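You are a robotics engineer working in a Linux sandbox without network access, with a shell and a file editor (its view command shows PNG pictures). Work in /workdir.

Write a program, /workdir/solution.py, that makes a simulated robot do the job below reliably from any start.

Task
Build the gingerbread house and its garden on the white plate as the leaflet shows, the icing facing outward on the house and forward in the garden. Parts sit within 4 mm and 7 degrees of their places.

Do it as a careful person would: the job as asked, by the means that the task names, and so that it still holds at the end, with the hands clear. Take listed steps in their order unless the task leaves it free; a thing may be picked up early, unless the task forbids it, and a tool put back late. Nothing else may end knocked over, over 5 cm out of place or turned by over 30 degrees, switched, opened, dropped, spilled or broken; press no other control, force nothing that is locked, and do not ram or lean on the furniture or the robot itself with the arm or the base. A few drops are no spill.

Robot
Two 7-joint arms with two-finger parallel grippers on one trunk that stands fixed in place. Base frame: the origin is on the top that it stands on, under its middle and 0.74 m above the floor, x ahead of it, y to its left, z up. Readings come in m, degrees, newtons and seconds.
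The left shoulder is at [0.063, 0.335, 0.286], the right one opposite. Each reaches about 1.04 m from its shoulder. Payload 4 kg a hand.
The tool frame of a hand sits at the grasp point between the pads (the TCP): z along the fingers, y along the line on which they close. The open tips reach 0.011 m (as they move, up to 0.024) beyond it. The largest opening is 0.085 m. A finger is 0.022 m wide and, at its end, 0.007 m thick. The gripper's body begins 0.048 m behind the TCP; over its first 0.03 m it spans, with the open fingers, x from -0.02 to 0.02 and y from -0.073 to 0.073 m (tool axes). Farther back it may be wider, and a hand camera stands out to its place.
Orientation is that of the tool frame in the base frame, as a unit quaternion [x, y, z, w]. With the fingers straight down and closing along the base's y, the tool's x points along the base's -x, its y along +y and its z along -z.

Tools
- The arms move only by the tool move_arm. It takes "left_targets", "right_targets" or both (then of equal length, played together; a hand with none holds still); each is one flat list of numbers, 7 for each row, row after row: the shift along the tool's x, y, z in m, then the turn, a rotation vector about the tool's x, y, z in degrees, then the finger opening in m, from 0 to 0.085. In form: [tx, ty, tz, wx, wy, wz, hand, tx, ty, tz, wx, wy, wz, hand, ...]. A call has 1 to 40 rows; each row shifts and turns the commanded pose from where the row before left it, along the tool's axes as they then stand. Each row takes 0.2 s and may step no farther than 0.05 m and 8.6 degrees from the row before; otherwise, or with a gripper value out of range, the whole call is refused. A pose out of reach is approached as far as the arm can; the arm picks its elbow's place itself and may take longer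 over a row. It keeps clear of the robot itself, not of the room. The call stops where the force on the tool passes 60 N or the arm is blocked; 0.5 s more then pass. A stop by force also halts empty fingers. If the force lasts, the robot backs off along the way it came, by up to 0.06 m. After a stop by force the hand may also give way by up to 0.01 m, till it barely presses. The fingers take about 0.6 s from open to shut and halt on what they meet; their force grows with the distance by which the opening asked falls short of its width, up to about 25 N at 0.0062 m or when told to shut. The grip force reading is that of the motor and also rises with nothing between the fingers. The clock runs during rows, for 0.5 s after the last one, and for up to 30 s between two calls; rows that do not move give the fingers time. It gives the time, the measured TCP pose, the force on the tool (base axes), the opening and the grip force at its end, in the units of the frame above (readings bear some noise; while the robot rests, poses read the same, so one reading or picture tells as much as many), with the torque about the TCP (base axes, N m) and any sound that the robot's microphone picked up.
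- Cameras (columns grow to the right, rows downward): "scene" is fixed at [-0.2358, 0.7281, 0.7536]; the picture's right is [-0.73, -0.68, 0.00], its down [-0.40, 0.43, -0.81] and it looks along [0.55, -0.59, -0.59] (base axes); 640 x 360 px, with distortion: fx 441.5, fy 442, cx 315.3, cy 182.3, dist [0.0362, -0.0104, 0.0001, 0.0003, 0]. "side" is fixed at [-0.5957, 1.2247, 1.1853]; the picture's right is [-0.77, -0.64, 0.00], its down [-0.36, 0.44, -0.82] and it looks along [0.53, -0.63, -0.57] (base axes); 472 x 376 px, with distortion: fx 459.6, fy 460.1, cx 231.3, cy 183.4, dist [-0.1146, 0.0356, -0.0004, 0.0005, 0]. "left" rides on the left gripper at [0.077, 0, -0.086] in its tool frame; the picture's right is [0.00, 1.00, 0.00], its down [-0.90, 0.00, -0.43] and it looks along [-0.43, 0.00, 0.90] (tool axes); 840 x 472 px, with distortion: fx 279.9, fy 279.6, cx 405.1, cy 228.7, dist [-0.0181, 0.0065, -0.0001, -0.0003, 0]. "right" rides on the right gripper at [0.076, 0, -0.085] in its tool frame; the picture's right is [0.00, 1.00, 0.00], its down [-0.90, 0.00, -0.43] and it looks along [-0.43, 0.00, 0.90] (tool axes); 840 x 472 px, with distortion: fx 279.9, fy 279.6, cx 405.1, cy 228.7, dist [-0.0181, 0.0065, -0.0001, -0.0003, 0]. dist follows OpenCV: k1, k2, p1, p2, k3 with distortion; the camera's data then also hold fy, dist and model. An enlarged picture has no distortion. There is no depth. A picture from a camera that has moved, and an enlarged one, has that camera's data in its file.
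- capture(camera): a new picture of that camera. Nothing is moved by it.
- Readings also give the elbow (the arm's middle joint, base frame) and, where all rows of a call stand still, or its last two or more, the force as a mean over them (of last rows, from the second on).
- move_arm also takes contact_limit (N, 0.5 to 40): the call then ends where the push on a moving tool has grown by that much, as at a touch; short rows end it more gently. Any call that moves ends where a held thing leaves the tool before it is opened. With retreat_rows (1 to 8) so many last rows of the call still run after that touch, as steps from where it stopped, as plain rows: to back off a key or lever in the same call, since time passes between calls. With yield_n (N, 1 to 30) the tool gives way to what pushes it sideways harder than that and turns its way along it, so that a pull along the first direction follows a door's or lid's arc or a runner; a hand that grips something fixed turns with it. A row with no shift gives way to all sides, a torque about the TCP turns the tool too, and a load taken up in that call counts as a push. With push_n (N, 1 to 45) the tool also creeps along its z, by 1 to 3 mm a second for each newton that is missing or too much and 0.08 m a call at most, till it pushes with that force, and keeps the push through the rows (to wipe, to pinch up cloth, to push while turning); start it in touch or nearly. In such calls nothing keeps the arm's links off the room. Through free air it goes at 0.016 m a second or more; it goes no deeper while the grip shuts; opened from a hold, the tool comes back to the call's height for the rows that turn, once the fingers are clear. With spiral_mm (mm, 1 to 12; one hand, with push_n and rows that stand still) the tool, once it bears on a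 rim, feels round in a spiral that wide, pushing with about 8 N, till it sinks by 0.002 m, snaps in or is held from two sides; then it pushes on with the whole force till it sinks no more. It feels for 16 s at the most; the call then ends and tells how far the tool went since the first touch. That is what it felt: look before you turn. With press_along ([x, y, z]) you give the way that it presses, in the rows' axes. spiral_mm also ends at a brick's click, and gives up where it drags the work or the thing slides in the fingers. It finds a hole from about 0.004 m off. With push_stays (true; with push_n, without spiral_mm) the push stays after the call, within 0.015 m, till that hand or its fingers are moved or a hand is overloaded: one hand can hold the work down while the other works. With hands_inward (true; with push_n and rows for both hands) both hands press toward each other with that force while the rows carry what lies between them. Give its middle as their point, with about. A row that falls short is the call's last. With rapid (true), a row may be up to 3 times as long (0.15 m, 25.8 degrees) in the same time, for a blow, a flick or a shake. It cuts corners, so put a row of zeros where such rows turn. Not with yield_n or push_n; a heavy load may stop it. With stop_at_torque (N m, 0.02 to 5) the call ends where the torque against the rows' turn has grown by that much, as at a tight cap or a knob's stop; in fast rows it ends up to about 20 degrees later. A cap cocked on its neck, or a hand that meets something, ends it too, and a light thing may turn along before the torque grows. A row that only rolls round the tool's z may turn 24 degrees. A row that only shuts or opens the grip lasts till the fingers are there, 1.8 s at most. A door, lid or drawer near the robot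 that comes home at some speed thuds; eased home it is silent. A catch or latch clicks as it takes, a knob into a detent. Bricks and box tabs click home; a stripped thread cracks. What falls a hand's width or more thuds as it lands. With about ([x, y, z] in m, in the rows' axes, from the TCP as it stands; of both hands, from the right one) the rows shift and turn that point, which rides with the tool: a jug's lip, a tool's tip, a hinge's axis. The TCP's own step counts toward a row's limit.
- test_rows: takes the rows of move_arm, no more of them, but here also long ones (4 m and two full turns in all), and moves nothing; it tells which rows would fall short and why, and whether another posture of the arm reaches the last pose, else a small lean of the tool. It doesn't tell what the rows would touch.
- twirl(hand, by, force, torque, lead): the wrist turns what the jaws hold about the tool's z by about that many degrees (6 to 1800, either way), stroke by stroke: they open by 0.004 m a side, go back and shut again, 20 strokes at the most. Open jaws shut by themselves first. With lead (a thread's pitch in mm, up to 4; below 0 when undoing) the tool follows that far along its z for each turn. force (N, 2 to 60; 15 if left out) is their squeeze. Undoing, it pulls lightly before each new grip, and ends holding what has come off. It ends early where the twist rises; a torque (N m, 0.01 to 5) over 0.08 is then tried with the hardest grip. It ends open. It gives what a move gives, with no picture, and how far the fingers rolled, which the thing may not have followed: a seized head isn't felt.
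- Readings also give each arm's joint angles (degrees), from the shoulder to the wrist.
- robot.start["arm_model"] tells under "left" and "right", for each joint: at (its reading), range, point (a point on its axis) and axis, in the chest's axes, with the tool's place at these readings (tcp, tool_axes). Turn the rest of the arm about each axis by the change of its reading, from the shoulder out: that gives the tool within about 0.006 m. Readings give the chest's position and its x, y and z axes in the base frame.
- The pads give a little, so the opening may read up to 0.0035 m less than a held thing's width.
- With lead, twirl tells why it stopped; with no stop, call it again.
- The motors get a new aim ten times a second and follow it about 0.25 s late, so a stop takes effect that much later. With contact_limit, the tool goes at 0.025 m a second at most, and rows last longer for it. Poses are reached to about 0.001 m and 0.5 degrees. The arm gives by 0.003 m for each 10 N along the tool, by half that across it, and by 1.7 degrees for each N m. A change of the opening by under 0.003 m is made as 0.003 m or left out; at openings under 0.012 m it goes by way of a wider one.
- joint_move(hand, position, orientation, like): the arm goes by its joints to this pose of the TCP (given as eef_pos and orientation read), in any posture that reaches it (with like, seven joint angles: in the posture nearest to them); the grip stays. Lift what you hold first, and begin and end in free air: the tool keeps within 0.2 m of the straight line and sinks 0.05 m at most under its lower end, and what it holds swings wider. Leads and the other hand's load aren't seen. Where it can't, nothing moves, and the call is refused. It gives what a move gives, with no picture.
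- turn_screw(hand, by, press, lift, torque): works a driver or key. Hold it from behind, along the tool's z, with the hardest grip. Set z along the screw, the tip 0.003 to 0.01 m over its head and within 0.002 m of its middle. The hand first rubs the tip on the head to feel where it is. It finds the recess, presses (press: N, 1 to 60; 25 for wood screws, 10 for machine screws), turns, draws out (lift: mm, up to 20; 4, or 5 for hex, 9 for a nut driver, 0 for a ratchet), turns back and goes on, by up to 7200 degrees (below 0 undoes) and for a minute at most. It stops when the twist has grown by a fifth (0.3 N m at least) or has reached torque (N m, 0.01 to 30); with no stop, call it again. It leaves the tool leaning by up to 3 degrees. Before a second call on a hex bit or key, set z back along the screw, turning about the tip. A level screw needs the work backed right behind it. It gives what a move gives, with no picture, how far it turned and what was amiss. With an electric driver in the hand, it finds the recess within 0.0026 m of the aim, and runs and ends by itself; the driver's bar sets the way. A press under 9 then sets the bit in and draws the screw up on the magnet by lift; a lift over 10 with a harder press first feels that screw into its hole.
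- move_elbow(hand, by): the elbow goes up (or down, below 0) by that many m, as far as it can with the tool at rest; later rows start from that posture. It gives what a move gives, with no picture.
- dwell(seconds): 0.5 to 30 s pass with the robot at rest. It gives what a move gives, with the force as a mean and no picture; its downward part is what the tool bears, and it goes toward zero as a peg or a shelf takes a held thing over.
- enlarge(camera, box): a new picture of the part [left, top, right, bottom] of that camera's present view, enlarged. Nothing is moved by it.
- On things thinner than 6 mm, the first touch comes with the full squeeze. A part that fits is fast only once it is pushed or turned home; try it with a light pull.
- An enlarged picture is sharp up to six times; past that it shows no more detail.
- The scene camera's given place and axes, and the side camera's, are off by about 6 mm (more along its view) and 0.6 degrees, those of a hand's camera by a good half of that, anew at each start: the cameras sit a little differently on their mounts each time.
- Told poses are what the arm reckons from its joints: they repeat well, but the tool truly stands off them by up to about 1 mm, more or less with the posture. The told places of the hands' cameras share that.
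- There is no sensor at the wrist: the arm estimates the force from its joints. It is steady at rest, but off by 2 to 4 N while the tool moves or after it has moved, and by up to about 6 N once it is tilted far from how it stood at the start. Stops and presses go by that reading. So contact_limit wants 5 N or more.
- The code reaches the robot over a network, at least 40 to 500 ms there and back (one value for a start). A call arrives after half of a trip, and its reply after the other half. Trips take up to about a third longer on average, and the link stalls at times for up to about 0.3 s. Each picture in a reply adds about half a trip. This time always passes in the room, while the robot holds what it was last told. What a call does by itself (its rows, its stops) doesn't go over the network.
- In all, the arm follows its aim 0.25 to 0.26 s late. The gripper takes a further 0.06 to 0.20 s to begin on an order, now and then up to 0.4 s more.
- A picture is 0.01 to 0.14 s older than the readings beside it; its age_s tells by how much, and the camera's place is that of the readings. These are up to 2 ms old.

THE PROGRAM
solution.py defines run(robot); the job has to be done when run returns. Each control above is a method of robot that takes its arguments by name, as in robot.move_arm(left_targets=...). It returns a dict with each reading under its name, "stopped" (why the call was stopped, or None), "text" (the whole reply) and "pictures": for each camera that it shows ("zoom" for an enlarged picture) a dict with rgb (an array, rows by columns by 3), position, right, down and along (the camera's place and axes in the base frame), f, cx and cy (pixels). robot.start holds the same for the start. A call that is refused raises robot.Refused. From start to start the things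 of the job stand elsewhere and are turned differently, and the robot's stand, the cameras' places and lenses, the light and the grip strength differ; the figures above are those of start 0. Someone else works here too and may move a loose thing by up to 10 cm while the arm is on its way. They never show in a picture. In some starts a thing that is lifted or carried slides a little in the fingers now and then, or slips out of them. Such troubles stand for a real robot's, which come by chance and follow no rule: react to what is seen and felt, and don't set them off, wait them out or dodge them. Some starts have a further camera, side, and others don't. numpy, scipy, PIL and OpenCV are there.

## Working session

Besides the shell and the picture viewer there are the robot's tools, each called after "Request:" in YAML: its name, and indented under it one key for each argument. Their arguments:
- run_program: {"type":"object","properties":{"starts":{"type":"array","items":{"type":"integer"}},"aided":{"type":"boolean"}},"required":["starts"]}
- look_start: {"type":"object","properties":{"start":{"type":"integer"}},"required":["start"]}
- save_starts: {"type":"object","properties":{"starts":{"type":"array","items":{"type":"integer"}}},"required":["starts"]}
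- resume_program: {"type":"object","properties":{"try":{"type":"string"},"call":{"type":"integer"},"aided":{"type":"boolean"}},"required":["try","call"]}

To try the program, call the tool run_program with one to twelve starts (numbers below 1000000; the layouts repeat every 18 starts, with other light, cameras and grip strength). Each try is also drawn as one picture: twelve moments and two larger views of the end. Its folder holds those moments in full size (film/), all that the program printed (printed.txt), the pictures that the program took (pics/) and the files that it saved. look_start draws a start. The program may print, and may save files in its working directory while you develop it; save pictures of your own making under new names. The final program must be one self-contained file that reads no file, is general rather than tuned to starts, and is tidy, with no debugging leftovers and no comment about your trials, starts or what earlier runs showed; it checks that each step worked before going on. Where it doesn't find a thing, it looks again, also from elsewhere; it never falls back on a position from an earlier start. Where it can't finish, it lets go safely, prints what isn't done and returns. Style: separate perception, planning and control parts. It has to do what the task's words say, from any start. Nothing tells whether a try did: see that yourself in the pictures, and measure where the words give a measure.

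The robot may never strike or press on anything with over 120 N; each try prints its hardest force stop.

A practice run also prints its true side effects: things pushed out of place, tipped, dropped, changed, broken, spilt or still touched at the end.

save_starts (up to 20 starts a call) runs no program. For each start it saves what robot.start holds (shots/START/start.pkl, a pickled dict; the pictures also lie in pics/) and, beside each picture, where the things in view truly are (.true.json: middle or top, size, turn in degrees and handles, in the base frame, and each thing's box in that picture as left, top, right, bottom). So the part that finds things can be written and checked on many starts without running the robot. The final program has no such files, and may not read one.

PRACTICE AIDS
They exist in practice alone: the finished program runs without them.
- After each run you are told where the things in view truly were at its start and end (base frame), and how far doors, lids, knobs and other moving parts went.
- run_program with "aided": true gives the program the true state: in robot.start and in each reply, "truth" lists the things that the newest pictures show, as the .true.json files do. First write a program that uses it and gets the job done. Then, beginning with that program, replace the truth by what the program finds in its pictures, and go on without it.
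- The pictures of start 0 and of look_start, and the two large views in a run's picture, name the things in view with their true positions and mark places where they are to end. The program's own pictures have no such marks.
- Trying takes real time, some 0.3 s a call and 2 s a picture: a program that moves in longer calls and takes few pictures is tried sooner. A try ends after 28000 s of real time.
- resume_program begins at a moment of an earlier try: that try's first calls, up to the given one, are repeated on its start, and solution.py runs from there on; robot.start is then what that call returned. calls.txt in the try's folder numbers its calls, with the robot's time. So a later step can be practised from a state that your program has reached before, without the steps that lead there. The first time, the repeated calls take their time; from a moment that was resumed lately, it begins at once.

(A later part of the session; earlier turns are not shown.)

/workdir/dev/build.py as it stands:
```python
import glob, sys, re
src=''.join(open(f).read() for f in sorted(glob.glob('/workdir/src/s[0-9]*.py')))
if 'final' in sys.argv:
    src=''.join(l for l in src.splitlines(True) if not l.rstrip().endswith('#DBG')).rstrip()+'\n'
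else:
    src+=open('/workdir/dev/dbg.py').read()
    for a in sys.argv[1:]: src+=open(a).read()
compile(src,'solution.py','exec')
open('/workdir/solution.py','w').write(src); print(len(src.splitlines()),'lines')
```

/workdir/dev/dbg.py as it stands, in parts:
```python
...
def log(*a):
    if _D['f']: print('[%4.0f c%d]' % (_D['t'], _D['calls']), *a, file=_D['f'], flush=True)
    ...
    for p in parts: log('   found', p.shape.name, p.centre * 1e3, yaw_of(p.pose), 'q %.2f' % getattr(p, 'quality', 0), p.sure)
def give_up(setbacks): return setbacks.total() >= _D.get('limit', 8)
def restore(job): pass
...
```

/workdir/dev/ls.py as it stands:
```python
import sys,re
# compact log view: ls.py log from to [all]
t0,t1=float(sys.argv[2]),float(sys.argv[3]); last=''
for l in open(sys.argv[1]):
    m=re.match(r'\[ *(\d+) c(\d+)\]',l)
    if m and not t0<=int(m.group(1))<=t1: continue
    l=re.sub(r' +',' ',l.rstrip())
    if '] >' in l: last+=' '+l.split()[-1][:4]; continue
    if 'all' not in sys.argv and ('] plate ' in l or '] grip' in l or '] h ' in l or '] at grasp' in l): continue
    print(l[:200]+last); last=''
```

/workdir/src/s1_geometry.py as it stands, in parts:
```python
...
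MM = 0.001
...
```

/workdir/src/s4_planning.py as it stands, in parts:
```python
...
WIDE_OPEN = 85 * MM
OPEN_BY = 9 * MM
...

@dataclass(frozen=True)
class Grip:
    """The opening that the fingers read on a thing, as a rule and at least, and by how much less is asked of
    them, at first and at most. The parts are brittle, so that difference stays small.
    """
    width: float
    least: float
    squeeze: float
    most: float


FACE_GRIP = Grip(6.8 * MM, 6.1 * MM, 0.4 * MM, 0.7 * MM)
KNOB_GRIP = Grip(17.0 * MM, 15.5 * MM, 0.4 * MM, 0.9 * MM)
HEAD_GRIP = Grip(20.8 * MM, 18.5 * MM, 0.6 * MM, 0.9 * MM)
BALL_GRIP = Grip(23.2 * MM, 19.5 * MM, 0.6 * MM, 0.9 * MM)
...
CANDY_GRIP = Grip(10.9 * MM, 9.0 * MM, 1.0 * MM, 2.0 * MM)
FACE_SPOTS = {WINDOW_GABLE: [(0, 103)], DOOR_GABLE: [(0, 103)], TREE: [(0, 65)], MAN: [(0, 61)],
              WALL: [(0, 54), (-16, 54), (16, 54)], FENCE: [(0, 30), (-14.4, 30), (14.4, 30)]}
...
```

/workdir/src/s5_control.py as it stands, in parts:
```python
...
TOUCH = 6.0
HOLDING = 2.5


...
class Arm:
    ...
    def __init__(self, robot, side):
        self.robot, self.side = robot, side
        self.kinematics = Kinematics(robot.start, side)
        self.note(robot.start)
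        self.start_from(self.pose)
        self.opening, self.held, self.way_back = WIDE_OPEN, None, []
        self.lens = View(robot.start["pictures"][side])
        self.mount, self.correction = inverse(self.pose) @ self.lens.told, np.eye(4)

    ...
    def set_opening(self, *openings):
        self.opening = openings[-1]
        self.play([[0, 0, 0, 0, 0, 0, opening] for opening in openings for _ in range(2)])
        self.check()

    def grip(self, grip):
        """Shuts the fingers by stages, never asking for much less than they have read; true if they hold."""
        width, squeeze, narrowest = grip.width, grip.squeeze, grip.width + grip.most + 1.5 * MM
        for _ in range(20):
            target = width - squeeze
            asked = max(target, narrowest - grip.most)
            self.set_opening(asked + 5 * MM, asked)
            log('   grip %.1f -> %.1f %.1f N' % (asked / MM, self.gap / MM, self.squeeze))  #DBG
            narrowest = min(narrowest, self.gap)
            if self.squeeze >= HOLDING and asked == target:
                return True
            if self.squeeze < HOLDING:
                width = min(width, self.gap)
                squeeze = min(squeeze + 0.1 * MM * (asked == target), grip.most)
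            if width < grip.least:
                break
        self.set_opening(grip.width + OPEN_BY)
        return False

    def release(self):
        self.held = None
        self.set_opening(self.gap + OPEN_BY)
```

```bash
cd /workdir && for d in runs/016_start0 runs/016_start13 runs/014_start2 runs/014_start4; do echo $d; ls -l --time-style=full-iso $d/k001* $d/log.txt | awk '{print $7,$9}'; python3 - $d <<'E'
import sys,re
cur=[];name=''
for l in open(sys.argv[1]+'/log.txt'):
    if '] ==' in l: name=l.split('==')[1].strip()[:28]
    m=re.search(r'grip ([\d.]+) -> ([\d.]+) ([\d.-]+) N',l)
    if m: cur.append('%s>%s:%s'%m.groups())
    elif cur:
        if not (sys.argv[1].endswith('13') and name.startswith('window') and len(cur)==20): print(name,' '.join(cur[-9:]),'|',l.split(']')[1].strip()[:30])
        cur=[]
E
done
```

```text
runs/016_start0
16:51:35.439564930 runs/016_start0/k001_view.jpg
16:51:35.437764349 runs/016_start0/k001_view.pkl
17:34:50.937610354 runs/016_start0/log.txt
window gable by left cost 1. 8.3>8.8:0.1 8.1>7.6:0.0 6.9>7.1:0.0 6.4>7.1:0.9 6.4>6.9:2.4 6.4>6.9:2.5 | lifted gap 6.9 force 2.9
side wall by right cost 3.5 8.3>8.0:0.0 7.3>7.1:1.3 6.4>6.9:2.5 6.4>6.9:2.5 | lifted gap 6.9 force 2.7
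side wall by right cost 10.4 8.3>7.6:0.0 6.9>7.1:0.0 6.4>6.9:0.5 6.4>7.1:2.0 6.3>7.1:2.3 6.2>7.1:2.6 | lifted gap 6.9 force 2.8
door gable by left cost 0.3 8.3>8.0:0.1 7.3>8.4:0.1 7.3>7.1:1.2 6.4>7.1:2.5 6.4>6.9:2.6 6.4>6.9:2.8 | lifted gap 6.9 force 2.7
roof by right cost 3.9 16.2>16.8:0.0 16.1>16.8:1.8 16.0>16.8:2.4 15.9>16.8:2.1 15.9>16.8:2.4 15.9>16.8:2.1 15.9>16.8:2.3 15.9>16.8:2.1 15.9>16.8:2.6 | lifted gap 16.8 force 2.4
roof by left cost 4.9 18.5>18.3:0.0 17.4>17.6:0.3 16.7>16.4:0.2 16.0>16.4:1.9 15.9>16.4:2.2 15.8>16.4:2.2 15.7>16.4:2.5 | lifted gap 16.4 force 2.8
candy stick by left cost 3.1 12.4>12.5:0.0 10.5>10.8:0.6 9.8>10.8:2.6 | lifted gap 10.8 force 2.4
tree by right cost 1.6 6.2>7.1:2.1 6.2>6.9:1.7 6.2>6.9:2.9 6.2>6.9:2.5 6.2>6.9:2.3 6.2>6.9:2.3 6.2>6.9:2.4 6.2>6.9:2.4 6.2>7.1:2.5 | TROUBLE the fingers did not ge
tree by right cost 2.0 6.2>7.1:2.3 6.2>7.1:2.3 6.2>7.1:2.7 6.2>6.9:2.1 6.2>6.9:2.8 6.2>7.1:2.5 6.2>6.9:2.4 6.2>6.9:2.6 6.2>7.1:1.9 | TROUBLE the fingers did not ge
tree by left cost 2.1 8.3>7.1:0.3 6.4>7.1:1.1 6.4>6.9:1.4 6.4>7.1:2.6 | lifted gap 6.9 force 2.0
tree by right cost 2.7 6.2>7.1:2.3 6.2>6.9:1.7 6.2>7.1:2.6 6.2>6.9:2.5 6.2>6.9:2.2 6.2>7.1:2.4 6.2>7.1:2.5 6.2>6.9:2.6 6.2>7.1:2.2 | TROUBLE the fingers did not ge
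tree by right cost 3.2 8.3>8.8:0.0 8.1>8.0:0.1 7.3>8.0:0.0 7.3>8.0:0.0 7.3>6.9:1.4 6.4>6.9:2.5 | lifted gap 6.9 force 2.1
yellow lollipop by left cost 23.9>23.9:0.4 23.0>23.7:1.2 22.8>23.7:1.3 22.8>23.7:0.4 22.8>23.7:1.7 22.8>23.7:0.5 22.8>23.7:1.9 22.8>23.7:0.8 22.8>23.7:1.9 | STOPPED left stopped in row 4 
yellow lollipop by left cost 22.8>23.7:2.1 22.8>23.7:0.8 22.8>23.7:1.2 22.8>23.7:0.5 22.8>23.7:1.4 22.8>23.7:0.4 22.8>23.7:1.5 22.8>23.7:0.5 22.8>23.7:1.8 | TROUBLE the fingers did not ge
yellow lollipop by left cost 22.8>23.7:2.3 22.8>23.7:2.3 22.8>23.7:0.2 22.8>23.7:2.0 22.8>23.7:2.3 22.8>23.7:0.9 22.8>23.7:1.9 22.8>23.7:2.3 22.8>23.7:1.9 | STOPPED left stopped in row 4 
yellow lollipop by left cost 22.8>23.7:2.3 | TROUBLE the fingers did not ge
yellow lollipop by left cost 24.7>24.8:0.0 23.9>24.4:1.2 23.5>23.9:1.4 23.0>23.9:1.9 | STOPPED left stopped in row 4 
yellow lollipop by left cost 23.0>23.9:2.1 | STOPPED left stopped in row 4 
yellow lollipop by left cost 23.0>23.9:1.4 23.0>23.9:2.2 | STOPPED left stopped in row 4 
yellow lollipop by left cost 23.0>23.9:1.5 23.0>23.9:2.4 | STOPPED left stopped in row 4 
yellow lollipop by left cost 23.0>23.9:1.3 23.0>23.9:1.9 | STOPPED left stopped in row 4 
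yellow lollipop by left cost 23.0>23.9:1.8 23.0>23.9:2.1 | STOPPED left stopped in row 4 
yellow lollipop by left cost 23.0>23.9:1.4 | STOPPED left stopped in row 4 
yellow lollipop by left cost 23.0>23.9:2.2 23.0>23.9:0.5 23.0>23.9:1.9 23.0>23.9:2.2 23.0>23.9:1.1 23.0>23.9:1.8 | TROUBLE the fingers did not ge
yellow lollipop by left cost 22.8>23.9:0.9 22.8>23.7:1.7 22.8>23.7:1.5 22.8>23.9:0.8 22.8>23.7:1.5 22.8>23.7:2.6 22.8>23.9:0.8 22.8>23.7:1.7 22.8>23.7:2.1 | STOPPED left stopped in row 4 
yellow lollipop by left cost 22.8>23.7:1.8 22.8>23.7:1.9 | STOPPED left stopped in row 4 
yellow lollipop by left cost 22.8>23.7:1.6 22.8>23.7:1.7 | STOPPED left stopped in row 4 
yellow lollipop by left cost 22.8>23.7:1.8 22.8>23.7:1.8 | TROUBLE the fingers did not ge
yellow lollipop by left cost 24.7>24.4:0.0 23.5>23.9:1.1 23.0>23.7:1.7 22.8>23.7:2.0 | STOPPED left stopped in row 4 
yellow lollipop by left cost 22.8>23.9:0.8 22.8>23.7:1.5 22.8>23.7:2.0 22.8>23.7:0.8 22.8>23.7:1.8 22.8>23.7:2.1 22.8>23.9:0.7 22.8>23.7:2.3 22.8>23.7:2.8 | TROUBLE the fingers did not ge
runs/016_start13
16:51:30.191018406 runs/016_start13/k001_view.jpg
16:51:30.187907234 runs/016_start13/k001_view.pkl
17:24:49.135286321 runs/016_start13/log.txt
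window gable by left cost 2. 6.6>7.3:2.1 6.6>7.3:1.9 6.6>7.3:2.4 6.6>7.3:2.0 6.6>7.3:2.4 6.6>7.3:2.0 6.6>7.3:2.0 6.6>6.9:2.2 6.4>6.9:2.6 | lifted gap 6.9 force 2.4
side wall by right cost 2.9 8.3>7.6:0.0 6.9>7.6:0.1 6.9>7.3:0.0 6.6>6.9:0.6 6.4>6.9:1.6 6.3>6.9:2.5 | lifted gap 6.9 force 2.3
side wall by left cost 10.9 8.3>8.3:0.0 7.6>6.9:0.5 6.4>6.9:1.7 6.3>6.9:2.0 6.2>6.9:2.7 | lifted gap 6.9 force 2.2
door gable by left cost 0.7 6.6>7.3:2.1 6.6>7.3:2.1 6.6>7.3:2.2 6.6>7.3:1.6 6.6>7.3:2.3 6.6>7.3:2.3 6.6>7.3:2.6 6.6>7.3:2.0 6.6>7.3:1.8 | TROUBLE the fingers did not ge
door gable by left cost 0.8 8.3>7.9:0.1 7.2>7.6:0.1 6.9>7.6:0.2 6.9>7.6:0.0 6.9>6.9:0.1 6.4>6.9:1.5 6.3>6.9:2.6 | lifted gap 6.9 force 2.2
roof by right cost 4.0 18.5>18.8:0.0 17.9>18.2:0.0 17.3>16.8:0.1 16.4>16.8:2.2 16.3>16.8:0.7 16.2>16.8:1.6 16.1>16.8:1.4 16.0>16.8:2.2 15.9>16.8:2.5 | lifted gap 16.8 force 2.1
roof by right cost 4.7 15.9>16.8:2.4 15.9>16.8:2.0 15.9>16.8:2.4 15.9>16.8:1.1 15.9>16.8:1.7 15.9>16.8:1.4 15.9>16.8:2.3 15.9>16.8:2.0 15.9>16.8:1.6 | TROUBLE the fingers did not ge
runs/014_start2
15:49:02.747832508 runs/014_start2/k001_view.jpg
15:49:02.745668266 runs/014_start2/k001_view.pkl
16:08:49.917141617 runs/014_start2/log.txt
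window gable by left cost 1. 8.3>7.7:0.0 6.8>7.1:0.1 6.4>6.8:1.2 6.3>6.8:3.7 | lifted gap 6.8 force 3.8
side wall by right cost 1.7 8.3>9.3:0.0 8.3>8.4:0.0 7.5>6.8:0.6 6.4>6.8:3.8 | lifted gap 6.8 force 3.1
side wall by left cost 3.7 8.3>7.7:0.2 6.8>7.1:0.1 6.4>6.8:1.2 6.3>6.8:3.9 | lifted gap 6.8 force 4.0
door gable by left cost 0.3 8.3>7.7:0.1 6.8>7.1:0.1 6.4>7.1:3.0 | lifted gap 6.8 force 3.0
roof by right cost 4.2 18.5>18.3:0.1 17.4>17.7:0.0 16.8>16.7:1.0 16.3>16.7:0.1 16.2>16.7:3.0 | lifted gap 16.7 force 3.2
roof by right cost 4.5 18.5>18.3:0.2 17.4>17.7:0.2 16.8>16.7:0.6 16.3>16.7:0.3 16.2>16.7:0.1 16.1>16.7:3.8 | lifted gap 16.7 force 3.6
candy stick by right cost 3. 12.4>12.4:0.1 10.4>10.9:1.0 9.9>10.9:3.7 | lifted gap 10.9 force 3.4
tree by right cost 0.2 8.3>8.7:0.2 7.8>7.7:0.1 6.8>7.1:0.1 6.4>7.1:2.4 6.3>7.1:4.4 | lifted gap 6.8 force 4.5
tree by right cost 0.3 8.3>7.7:0.0 6.8>7.1:0.1 6.4>7.1:2.5 | lifted gap 6.8 force 2.3
yellow lollipop by left cost 24.7>24.5:0.0 23.6>23.6:1.1 22.7>23.2:2.3 22.6>23.6:1.7 22.5>23.2:2.6 | lifted gap 23.2 force 2.6
runs/014_start4
15:48:56.319513990 runs/014_start4/k001_view.jpg
15:48:56.316183538 runs/014_start4/k001_view.pkl
16:03:00.611669374 runs/014_start4/log.txt
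window gable by left cost 1. 8.3>9.1:0.1 8.2>8.9:0.0 8.0>7.7:0.1 6.8>7.2:0.3 6.4>7.2:2.2 6.3>7.2:4.1 | lifted gap 6.7 force 3.9
side wall by right cost 1.7 8.3>7.7:0.1 6.8>7.7:0.1 6.8>7.2:0.0 6.4>7.2:2.5 | lifted gap 6.7 force 2.8
side wall by left cost 3.8 8.3>7.2:0.1 6.4>7.2:1.0 6.3>7.2:3.0 | lifted gap 6.7 force 3.3
door gable by left cost 0.3 8.3>7.7:0.1 6.8>7.2:0.0 6.4>7.2:1.8 6.3>7.2:4.2 | lifted gap 6.7 force 4.0
roof by right cost 4.2 18.5>18.7:0.1 17.8>17.5:0.1 16.6>17.3:1.2 16.5>17.3:3.7 | lifted gap 17.3 force 3.5
roof by right cost 4.2 18.5>18.7:0.0 17.8>17.5:0.0 16.6>17.3:1.7 16.5>17.3:0.2 16.4>17.3:3.2 | lifted gap 17.3 force 3.3
candy stick by right cost 2. 12.4>12.7:0.0 10.7>10.8:0.2 9.8>10.8:3.8 | lifted gap 10.8 force 2.8
```

```bash
cd /workdir && grep -E "STOPPED|TEXT" runs/016_start0/log.txt | cut -c1-260 | head -8; grep -E "STOPPED|TEXT" runs/016_start13/log.txt | cut -c1-260 | head; for d in runs/011_* runs/012_*; do echo -n "$d "; ls -l --time-style=full-iso -tr $d | awk 'NR==2{a=$7} {b=$7} END{print substr(a,1,8),substr(b,1,8)}'; done; nproc
```

```text
[1242 c680] STOPPED left stopped in row 4 (left hand): the held thing left the tool; the commanded pose is now the measured one [-1.6  0.3  0.3]
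[1388 c752] STOPPED left stopped in row 4 (left hand): the held thing left the tool; the commanded pose is now the measured one [-1.4  0.9  0.4]
[1486 c799] STOPPED left stopped in row 4 (left hand): the held thing left the tool; the commanded pose is now the measured one [-0.8  0.4 -0.2]
[1489 c800] STOPPED left stopped in row 4 (left hand): the held thing left the tool; the commanded pose is now the measured one [-0.7  0.6 -0.1]
[1493 c802] STOPPED left stopped in row 4 (left hand): the held thing left the tool; the commanded pose is now the measured one [-0.8  0.4 -0.3]
[1498 c804] STOPPED left stopped in row 4 (left hand): the held thing left the tool; the commanded pose is now the measured one [-0.9  0.4 -0.2]
[1502 c806] STOPPED left stopped in row 4 (left hand): the held thing left the tool; the commanded pose is now the measured one [-0.9  0.3 -0.1]
[1506 c808] STOPPED left stopped in row 4 (left hand): the held thing left the tool; the commanded pose is now the measured one [-0.8  0.3 -0.2]
runs/011_start18 00:00:00 14:33:02
runs/011_start19 00:00:00 14:32:16
runs/011_start20 00:00:00 14:31:45
runs/011_start22 00:00:00 14:32:30
runs/011_start23 00:00:00 14:32:28
runs/011_start24 00:00:00 14:31:39
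runs/011_start25 00:00:00 14:31:33
runs/011_start26 00:00:00 14:31:37
runs/011_start3 00:00:00 14:32:39
runs/012_start27 00:00:00 14:36:39
runs/012_start28 00:00:00 14:35:38
runs/012_start29 00:00:00 14:36:39
runs/012_start30 00:00:00 14:35:59
runs/012_start31 00:00:00 14:35:50
runs/012_start32 00:00:00 14:36:27
runs/012_start33 00:00:00 14:36:03
runs/012_start34 00:00:00 14:36:40
runs/012_start35 00:00:00 14:37:05
2
```

```bash
cd /workdir && python3 dev/ls.py runs/016_start0/log.txt 0 700 | grep -v "found\|again" | cut -c1-170
```

```text
[ 52 c18] cal left 4 [184.23 -12.21 16.16] -90.31 1.0 [ 2.43 -2.45 5.31 -0.12 0.04 0.02] k001 k002 k003 k004 k005
[ 87 c30] cal right 4 [183.96 -12.59 15.44] -90.36 1.0 [-1.7 -0.47 -9.58 -0.2 0.06 -0.06] k006 k007 k008 k009
[ 122 c46] == window gable by left cost 1.2
[ 136 c51] pick look q 0.93 n 183 [ 0.22 -0.1 -0. 0. -0.01 0.18] k016
[ 137 c53] pick look q 0.92 n 181 [-0.02 0.02 -0. -0.02 0. -0.05] k017
[ 156 c63] lifted gap 6.9 force 2.9
[ 168 c67] watcher True [ 0.23 -0.13 0.2 ]
[ 168 c69] part q 0.88 [(180, 202), (171, 195)] [ 1.92 1.21 -0.22 0.52 0.15 0.32] from seat [ 1.52 1.8 151.74 0.71 0.16 0.24] k018 k019
[ 175 c73] part q 0.97 [(173, 176), (185, 192)] [-1.08 0.09 0.64 0.09 0.05 -0. ] from seat [-0.6 0.35 27.97 0.16 0.06 -0.19] k020 k021
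[ 179 c77] part q 0.82 [(153, 167), (137, 187)] [ 0.91 0.43 -0.34 0.2 -0.52 0.2 ] from seat [ 0.41 0.03 13.99 0.02 -0.61 0.49] k022 k023
[ 182 c81] part q 0.73 [(76, 113), (105, 134)] [ 0.42 -0.46 -0.23 -0.45 -0.19 -0.12] from seat [-0.67 -1.21 11.06 -0.52 -0.09 0.05] k024 k025
[ 184 c84] part q 0.79 [(186, 202), (123, 189)] [ 0.68 -0.35 -0.67 -0.1 -0.42 -0.22] from seat [ 0.35 0.04 13.71 -0.16 -0.34 -0.22] k026 k027
[ 189 c89] part q 0.90 [(104, 111), (115, 131)] [-0.37 0.55 0.82 0.05 0.1 0.08] from seat [0.37 0.52 7.53 0.31 0.04 0.04] k028 k029
[ 196 c95] part q 0.95 [(123, 132), (138, 143)] [-0.56 -0.04 0.43 -0.01 0.16 0.06] from seat [-0.41 -0.02 0.36 0.01 0.17 0.04] k030 k031
[ 202 c97] STATE 1
[ 202 c97] == side wall by right cost 3.5
[ 218 c104] pick look q 1.00 n 94 [-0.07 -1.03 -0.01 0. 0.01 0.07] k032
[ 220 c106] pick look q 0.99 n 94 [ 0.08 0.03 0. 0. -0.01 0.1 ] k033
[ 236 c114] lifted gap 6.9 force 2.7
[ 249 c119] watcher True [0.08 0.28 0.16]
[ 249 c121] part q 0.90 [(128, 139), (131, 149)] [ 1.07 0.1 -1.52 0.59 0.18 0.01] from seat [ 9.09 1.47 152. 0.59 0.16 0.05] k034 k035
[ 255 c125] part q 0.95 [(129, 139), (142, 147)] [-0.03 0.29 0.43 0.13 -0.1 0.14] from seat [ 8.1 0.54 28.17 -0.05 -0.29 0.2 ] k036 k037
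[ 259 c129] part q 0.97 [(92, 98), (119, 120)] [-0.12 0.43 0.04 0.05 0.15 -0.19] from seat [-0.4 1.18 14.37 0.42 0.09 -0.38] k038 k039
[ 263 c134] part q 0.95 [(94, 101), (75, 77)] [-0.19 0.39 -0.33 0.42 0.06 -0.01] from seat [-0.18 0.41 7.16 0.42 -0.08 0.12] k040 k041
[ 270 c140] part q 0.99 [(88, 89), (75, 76)] [-0.43 -0.77 0. -0.52 -0.01 -0.32] from seat [-0.62 -0.69 0.04 -0.51 -0.01 -0.34] k042 k043
[ 277 c143] STATE 2
[ 277 c143] == side wall by right cost 10.4
[ 286 c148] pick look q 0.98 n 146 [ 0.17 -1.2 -0.01 -0.01 0.02 -0.06] k044
[ 289 c150] pick look q 0.99 n 146 [ 0.45 0.11 -0. 0. 0.01 0.07] k045
[ 308 c160] lifted gap 6.9 force 2.8
[ 324 c165] watcher True [0. 0.26 0.2 ]
[ 324 c167] part q 0.97 [(123, 130), (143, 144)] [-0.21 -0.45 -0.91 0.15 0.05 -0.32] from seat [ -8.25 0.41 152.27 0.01 0.09 -0.52] k046 k047
[ 330 c171] part q 0.98 [(118, 122), (139, 140)] [ 0.12 -1.24 -0.49 -0.5 0.11 -0.08] from seat [-8.35 -0.61 26.38 -0.4 0.21 -0.1 ] k048 k049
[ 334 c175] part q 0.93 [(114, 121), (123, 133)] [ 0.11 0.38 -0.12 0.27 -0.2 -0.09] from seat [-0.4 -0.04 14.38 0.13 -0.22 -0.09] k050 k051
[ 339 c180] part q 0.92 [(74, 84), (73, 76)] [-0.21 -0.58 0.15 -0.93 0.16 0.05] from seat [-0.05 -0.37 7.29 -0.77 -0.08 -0.04] k052 k053
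[ 346 c186] part q 0.99 [(127, 127), (81, 84)] [-0.55 -0.2 0.08 -0.21 0.03 0.03] from seat [-0.36 -0.2 0.09 -0.27 0.08 0.01] k054 k055
[ 354 c189] STATE 3
[ 354 c189] == door gable by left cost 0.3
[ 374 c194] pick look q 0.94 n 200 [-0. -0.13 0. -0.05 -0. -0.08] k056
[ 375 c196] pick look q 0.90 n 200 [-0.48 -0.1 0.01 0.01 -0. 0.03] k057
[ 394 c206] lifted gap 6.9 force 2.7
[ 408 c211] watcher True [ 0.21 -0.06 0.25]
[ 408 c213] part q 0.95 [(184, 198), (195, 199)] [ 0.73 0.45 -0.01 0.21 0.01 0.48] from seat [ 0.34 -6.19 152.5 0.21 -0.06 0.78] k058 k059
[ 414 c217] part q 0.95 [(188, 199), (147, 155)] [ 0.05 -0.55 -0.32 -0.08 0.01 0.07] from seat [-1.01 -6.84 26.88 -0.22 0.3 -0.1 ] k060 k061
[ 418 c221] part q 0.93 [(156, 164), (121, 134)] [-0.15 0.1 0.07 -0.05 -0.13 0.07] from seat [ 0.58 -0.28 14.45 0.04 -0.2 -0.06] k062 k063
[ 423 c226] part q 0.90 [(145, 154), (69, 84)] [-0.39 -0.12 -0.2 -0.05 0.24 -0.34] from seat [-0.58 0.27 7.16 0.01 0.07 -0.4 ] k064 k065
[ 430 c232] part q 0.90 [(141, 152), (79, 93)] [-0.56 0.04 -0.22 0.17 0.14 -0.17] from seat [-0.54 0.06 -0.09 0.12 0.08 -0.18] k066 k067
[ 435 c234] STATE 4
[ 435 c234] == roof by right cost 3.9
[ 454 c242] pick look q 0.97 n 220 [-1.83 0.06 0.34 -0.03 -0.06 -0.04] k068
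[ 456 c244] pick look q 0.94 n 193 [-0.02 0.22 -0.17 0.02 0.02 0. ] k069
[ 491 c262] lifted gap 16.8 force 2.4
[ 504 c268] watcher True [0.21 0.21 0.15]
[ 504 c270] part q 0.96 [(121, 130), (156, 159)] [-1.55 0.74 -0.68 1.44 -0.05 -0.85] from seat [ 0.43 -78.64 -55.22 1.16 -0.04 -1.06] k070 k071
[ 510 c274] part q 0.95 [(111, 120), (78, 79)] [ 1.81 0.57 -0.05 -0.71 0.41 2.82] from seat [ 0.54 -25.4 -0.21 -0.52 0.56 2.71] k072 k073
[ 514 c279] part q 0.95 [(110, 118), (77, 78)] [-0.73 0.53 -0.12 -0.23 -0.03 -1.13] from seat [ -0.81 -13.21 0.4 -0.16 -0.16 -1.05] k074 k075
[ 519 c284] part q 0.94 [(109, 118), (68, 71)] [ 0.29 0. 0.32 -0.03 0.02 -0.07] from seat [-0.11 -7.24 -0.11 -0.13 -0.13 -0.11] k076 k077
[ 527 c290] part q 0.95 [(140, 147), (91, 95)] [-0.11 0.21 -0.14 0.22 0.35 0.77] from seat [-0.01 0.59 -0.23 0.22 0.36 0.79] k078 k079
[ 532 c292] STATE 5
[ 532 c292] == roof by left cost 4.9
[ 554 c299] pick look q 0.99 n 195 [-0.29 0.02 -0.21 -0.04 0.06 -0.04] k080
[ 556 c301] pick look q 0.98 n 182 [-0.05 0.07 -0.04 -0.08 0.01 -0.04] k081
[ 578 c312] lifted gap 16.4 force 2.8
[ 596 c318] watcher True [ 0.21 -0.21 0.16]
[ 596 c320] part q 0.86 [(125, 141), (137, 162)] [-0.03 -0.19 -0.8 0.34 0.04 0.28] from seat [ 0.79 -79.06 -53.48 0.32 0.03 0.18] k082 k083
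[ 602 c324] part q 0.90 [(118, 132), (88, 97)] [-0.01 0.42 -0.31 -0.02 0.1 -0.98] from seat [ -0.22 -25.39 0.21 -0.03 0.22 -0.96] k084 k085
[ 605 c328] part q 0.84 [(114, 130), (68, 87)] [-0.51 0.69 0.51 0.15 -0.07 0.27] from seat [ -0.29 -12.79 0.13 -0.12 -0.16 0.32] k086 k087
[ 610 c333] part q 0.77 [(111, 128), (45, 74)] [-0.11 -0.19 -0.58 -1.65 0.5 0.55] from seat [-0.26 -6.25 -0.38 -1.27 0.51 0.58] k088 k089
[ 618 c339] part q 0.98 [(88, 89), (45, 47)] [ 0.15 0.94 -0.56 0. 0.36 -0.41] from seat [-0.26 0.65 -0.19 0.02 0.38 -0.39] k090 k091
[ 623 c341] STATE 6
[ 623 c341] == candy stick by left cost 3.1
[ 634 c345] pick look q 0.90 n 162 [-0.05 -0.59 -0. -0. -0.01 -0.12] k092
[ 636 c347] pick look q 0.91 n 162 [-0.44 -0.07 0.01 -0.01 -0.04 -0.01] k093
[ 649 c354] lifted gap 10.8 force 2.4
[ 662 c359] watcher True [ 0. -0.23 0.12]
[ 662 c361] part q 0.66 [(122, 152), (71, 142)] [-0.48 0.04 -1.42 0.37 0.17 -0.29] from seat [-0.92 8.37 31.88 0.18 0.2 -0.26] k094 k095
[ 669 c365] part q 0.70 [(132, 150), (70, 138)] [-0.06 0.47 0.99 0.31 -0.2 -0.13] from seat [-0.59 7.16 23.46 0.26 -0.28 -0.17] k096 k097
[ 672 c369] part q 0.71 [(131, 151), (75, 138)] [-0.23 -0.32 -0.35 0.16 -0.03 0.16] from seat [ 0.15 2.65 10.46 0.01 0.13 0.27] k098 k099
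[ 677 c374] part q 0.77 [(135, 146), (84, 137)] [ 0.51 0.3 0. 0.03 0.04 -0.03] from seat [0.19 0.83 3.39 0.04 0.12 0.24] k100 k101
[ 683 c379] part q 0.86 [(145, 152), (60, 87)] [ 0.81 -0.06 -1.14 0.1 0.28 -0.49] from seat [ 1.03 -0.2 -1.15 0.1 0.29 -0.5 ] k102 k103
[ 689 c381] STATE 7
[ 689 c381] == tree by right cost 1.6
```

```bash
cd /workdir && python3 - <<'E'
import re
p='src/s4_planning.py'; s=open(p).read()
a=s.index('@dataclass(frozen=True)\nclass Grip:'); b=s.index('FACE_SPOTS =')
s=s[:a]+'''@dataclass(frozen=True)
class Grip:
    """The opening that the fingers read on a thing, as a rule and at least."""
    width: float
    least: float


FACE_GRIP = Grip(6.9 * MM, 6.1 * MM)
KNOB_GRIP = Grip(17.0 * MM, 15.5 * MM)
HEAD_GRIP = Grip(20.8 * MM, 18.5 * MM)
BALL_GRIP = Grip(23.5 * MM, 19.5 * MM)
STICK_GRIP = Grip(5.8 * MM, 4.5 * MM)
CANDY_GRIP = Grip(10.6 * MM, 9.0 * MM)
'''+s[b:]
open(p,'w').write(s)
p='src/s5_control.py'; s=open(p).read()
a=s.index('    def grip(self, grip):'); b=s.index('    def release(self):')
s=s[:a]+'''    def grip(self, grip):
        """Shuts the fingers by stages; true if they hold.

        The parts are brittle, so the opening asked stays within a millimetre of the narrowest that has been read.
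        The jaws stop a little differently each time, so they shut anew until they press about as hard as they can.
        """
        narrowest = grip.width + 2.2 * MM
        for tries in range(20):
            asked = max(min(grip.width, narrowest) - 0.6 * MM, narrowest - 0.9 * MM)
            self.set_opening(asked + 5 * MM, asked)
            log('   grip %.1f -> %.1f %.1f N' % (asked / MM, self.gap / MM, self.squeeze))  #DBG
            narrowest = min(narrowest, self.gap)
            if narrowest < grip.least:
                break
            if self.squeeze >= self.firm and (asked < grip.width - 0.35 * MM or tries > 7):
                self.firm = float(np.clip(0.8 * self.squeeze, self.firm, FIRM_GRIP))
                return True
            if WEAK_GRIP < self.squeeze < self.firm:
                self.firm = max(0.92 * self.firm, WEAK_GRIP)
        self.set_opening(grip.width + OPEN_BY)
        return False

'''+s[b:]
s=s.replace("HOLDING = 2.5\n","FIRM_GRIP, WEAK_GRIP = 2.8, 1.4\n")
s=s.replace("        self.opening, self.held, self.way_back = WIDE_OPEN, None, []\n","        self.opening, self.firm, self.held, self.way_back = WIDE_OPEN, FIRM_GRIP, None, []\n")
open(p,'w').write(s)
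E
grep -n "HOLDING\|\.most\|grip\.squeeze" src/*.py; sed -i "s/_D.get('limit', 8)/_D.get('limit', 5)/" dev/dbg.py; python3 dev/build.py
```

```text
2025 lines
```

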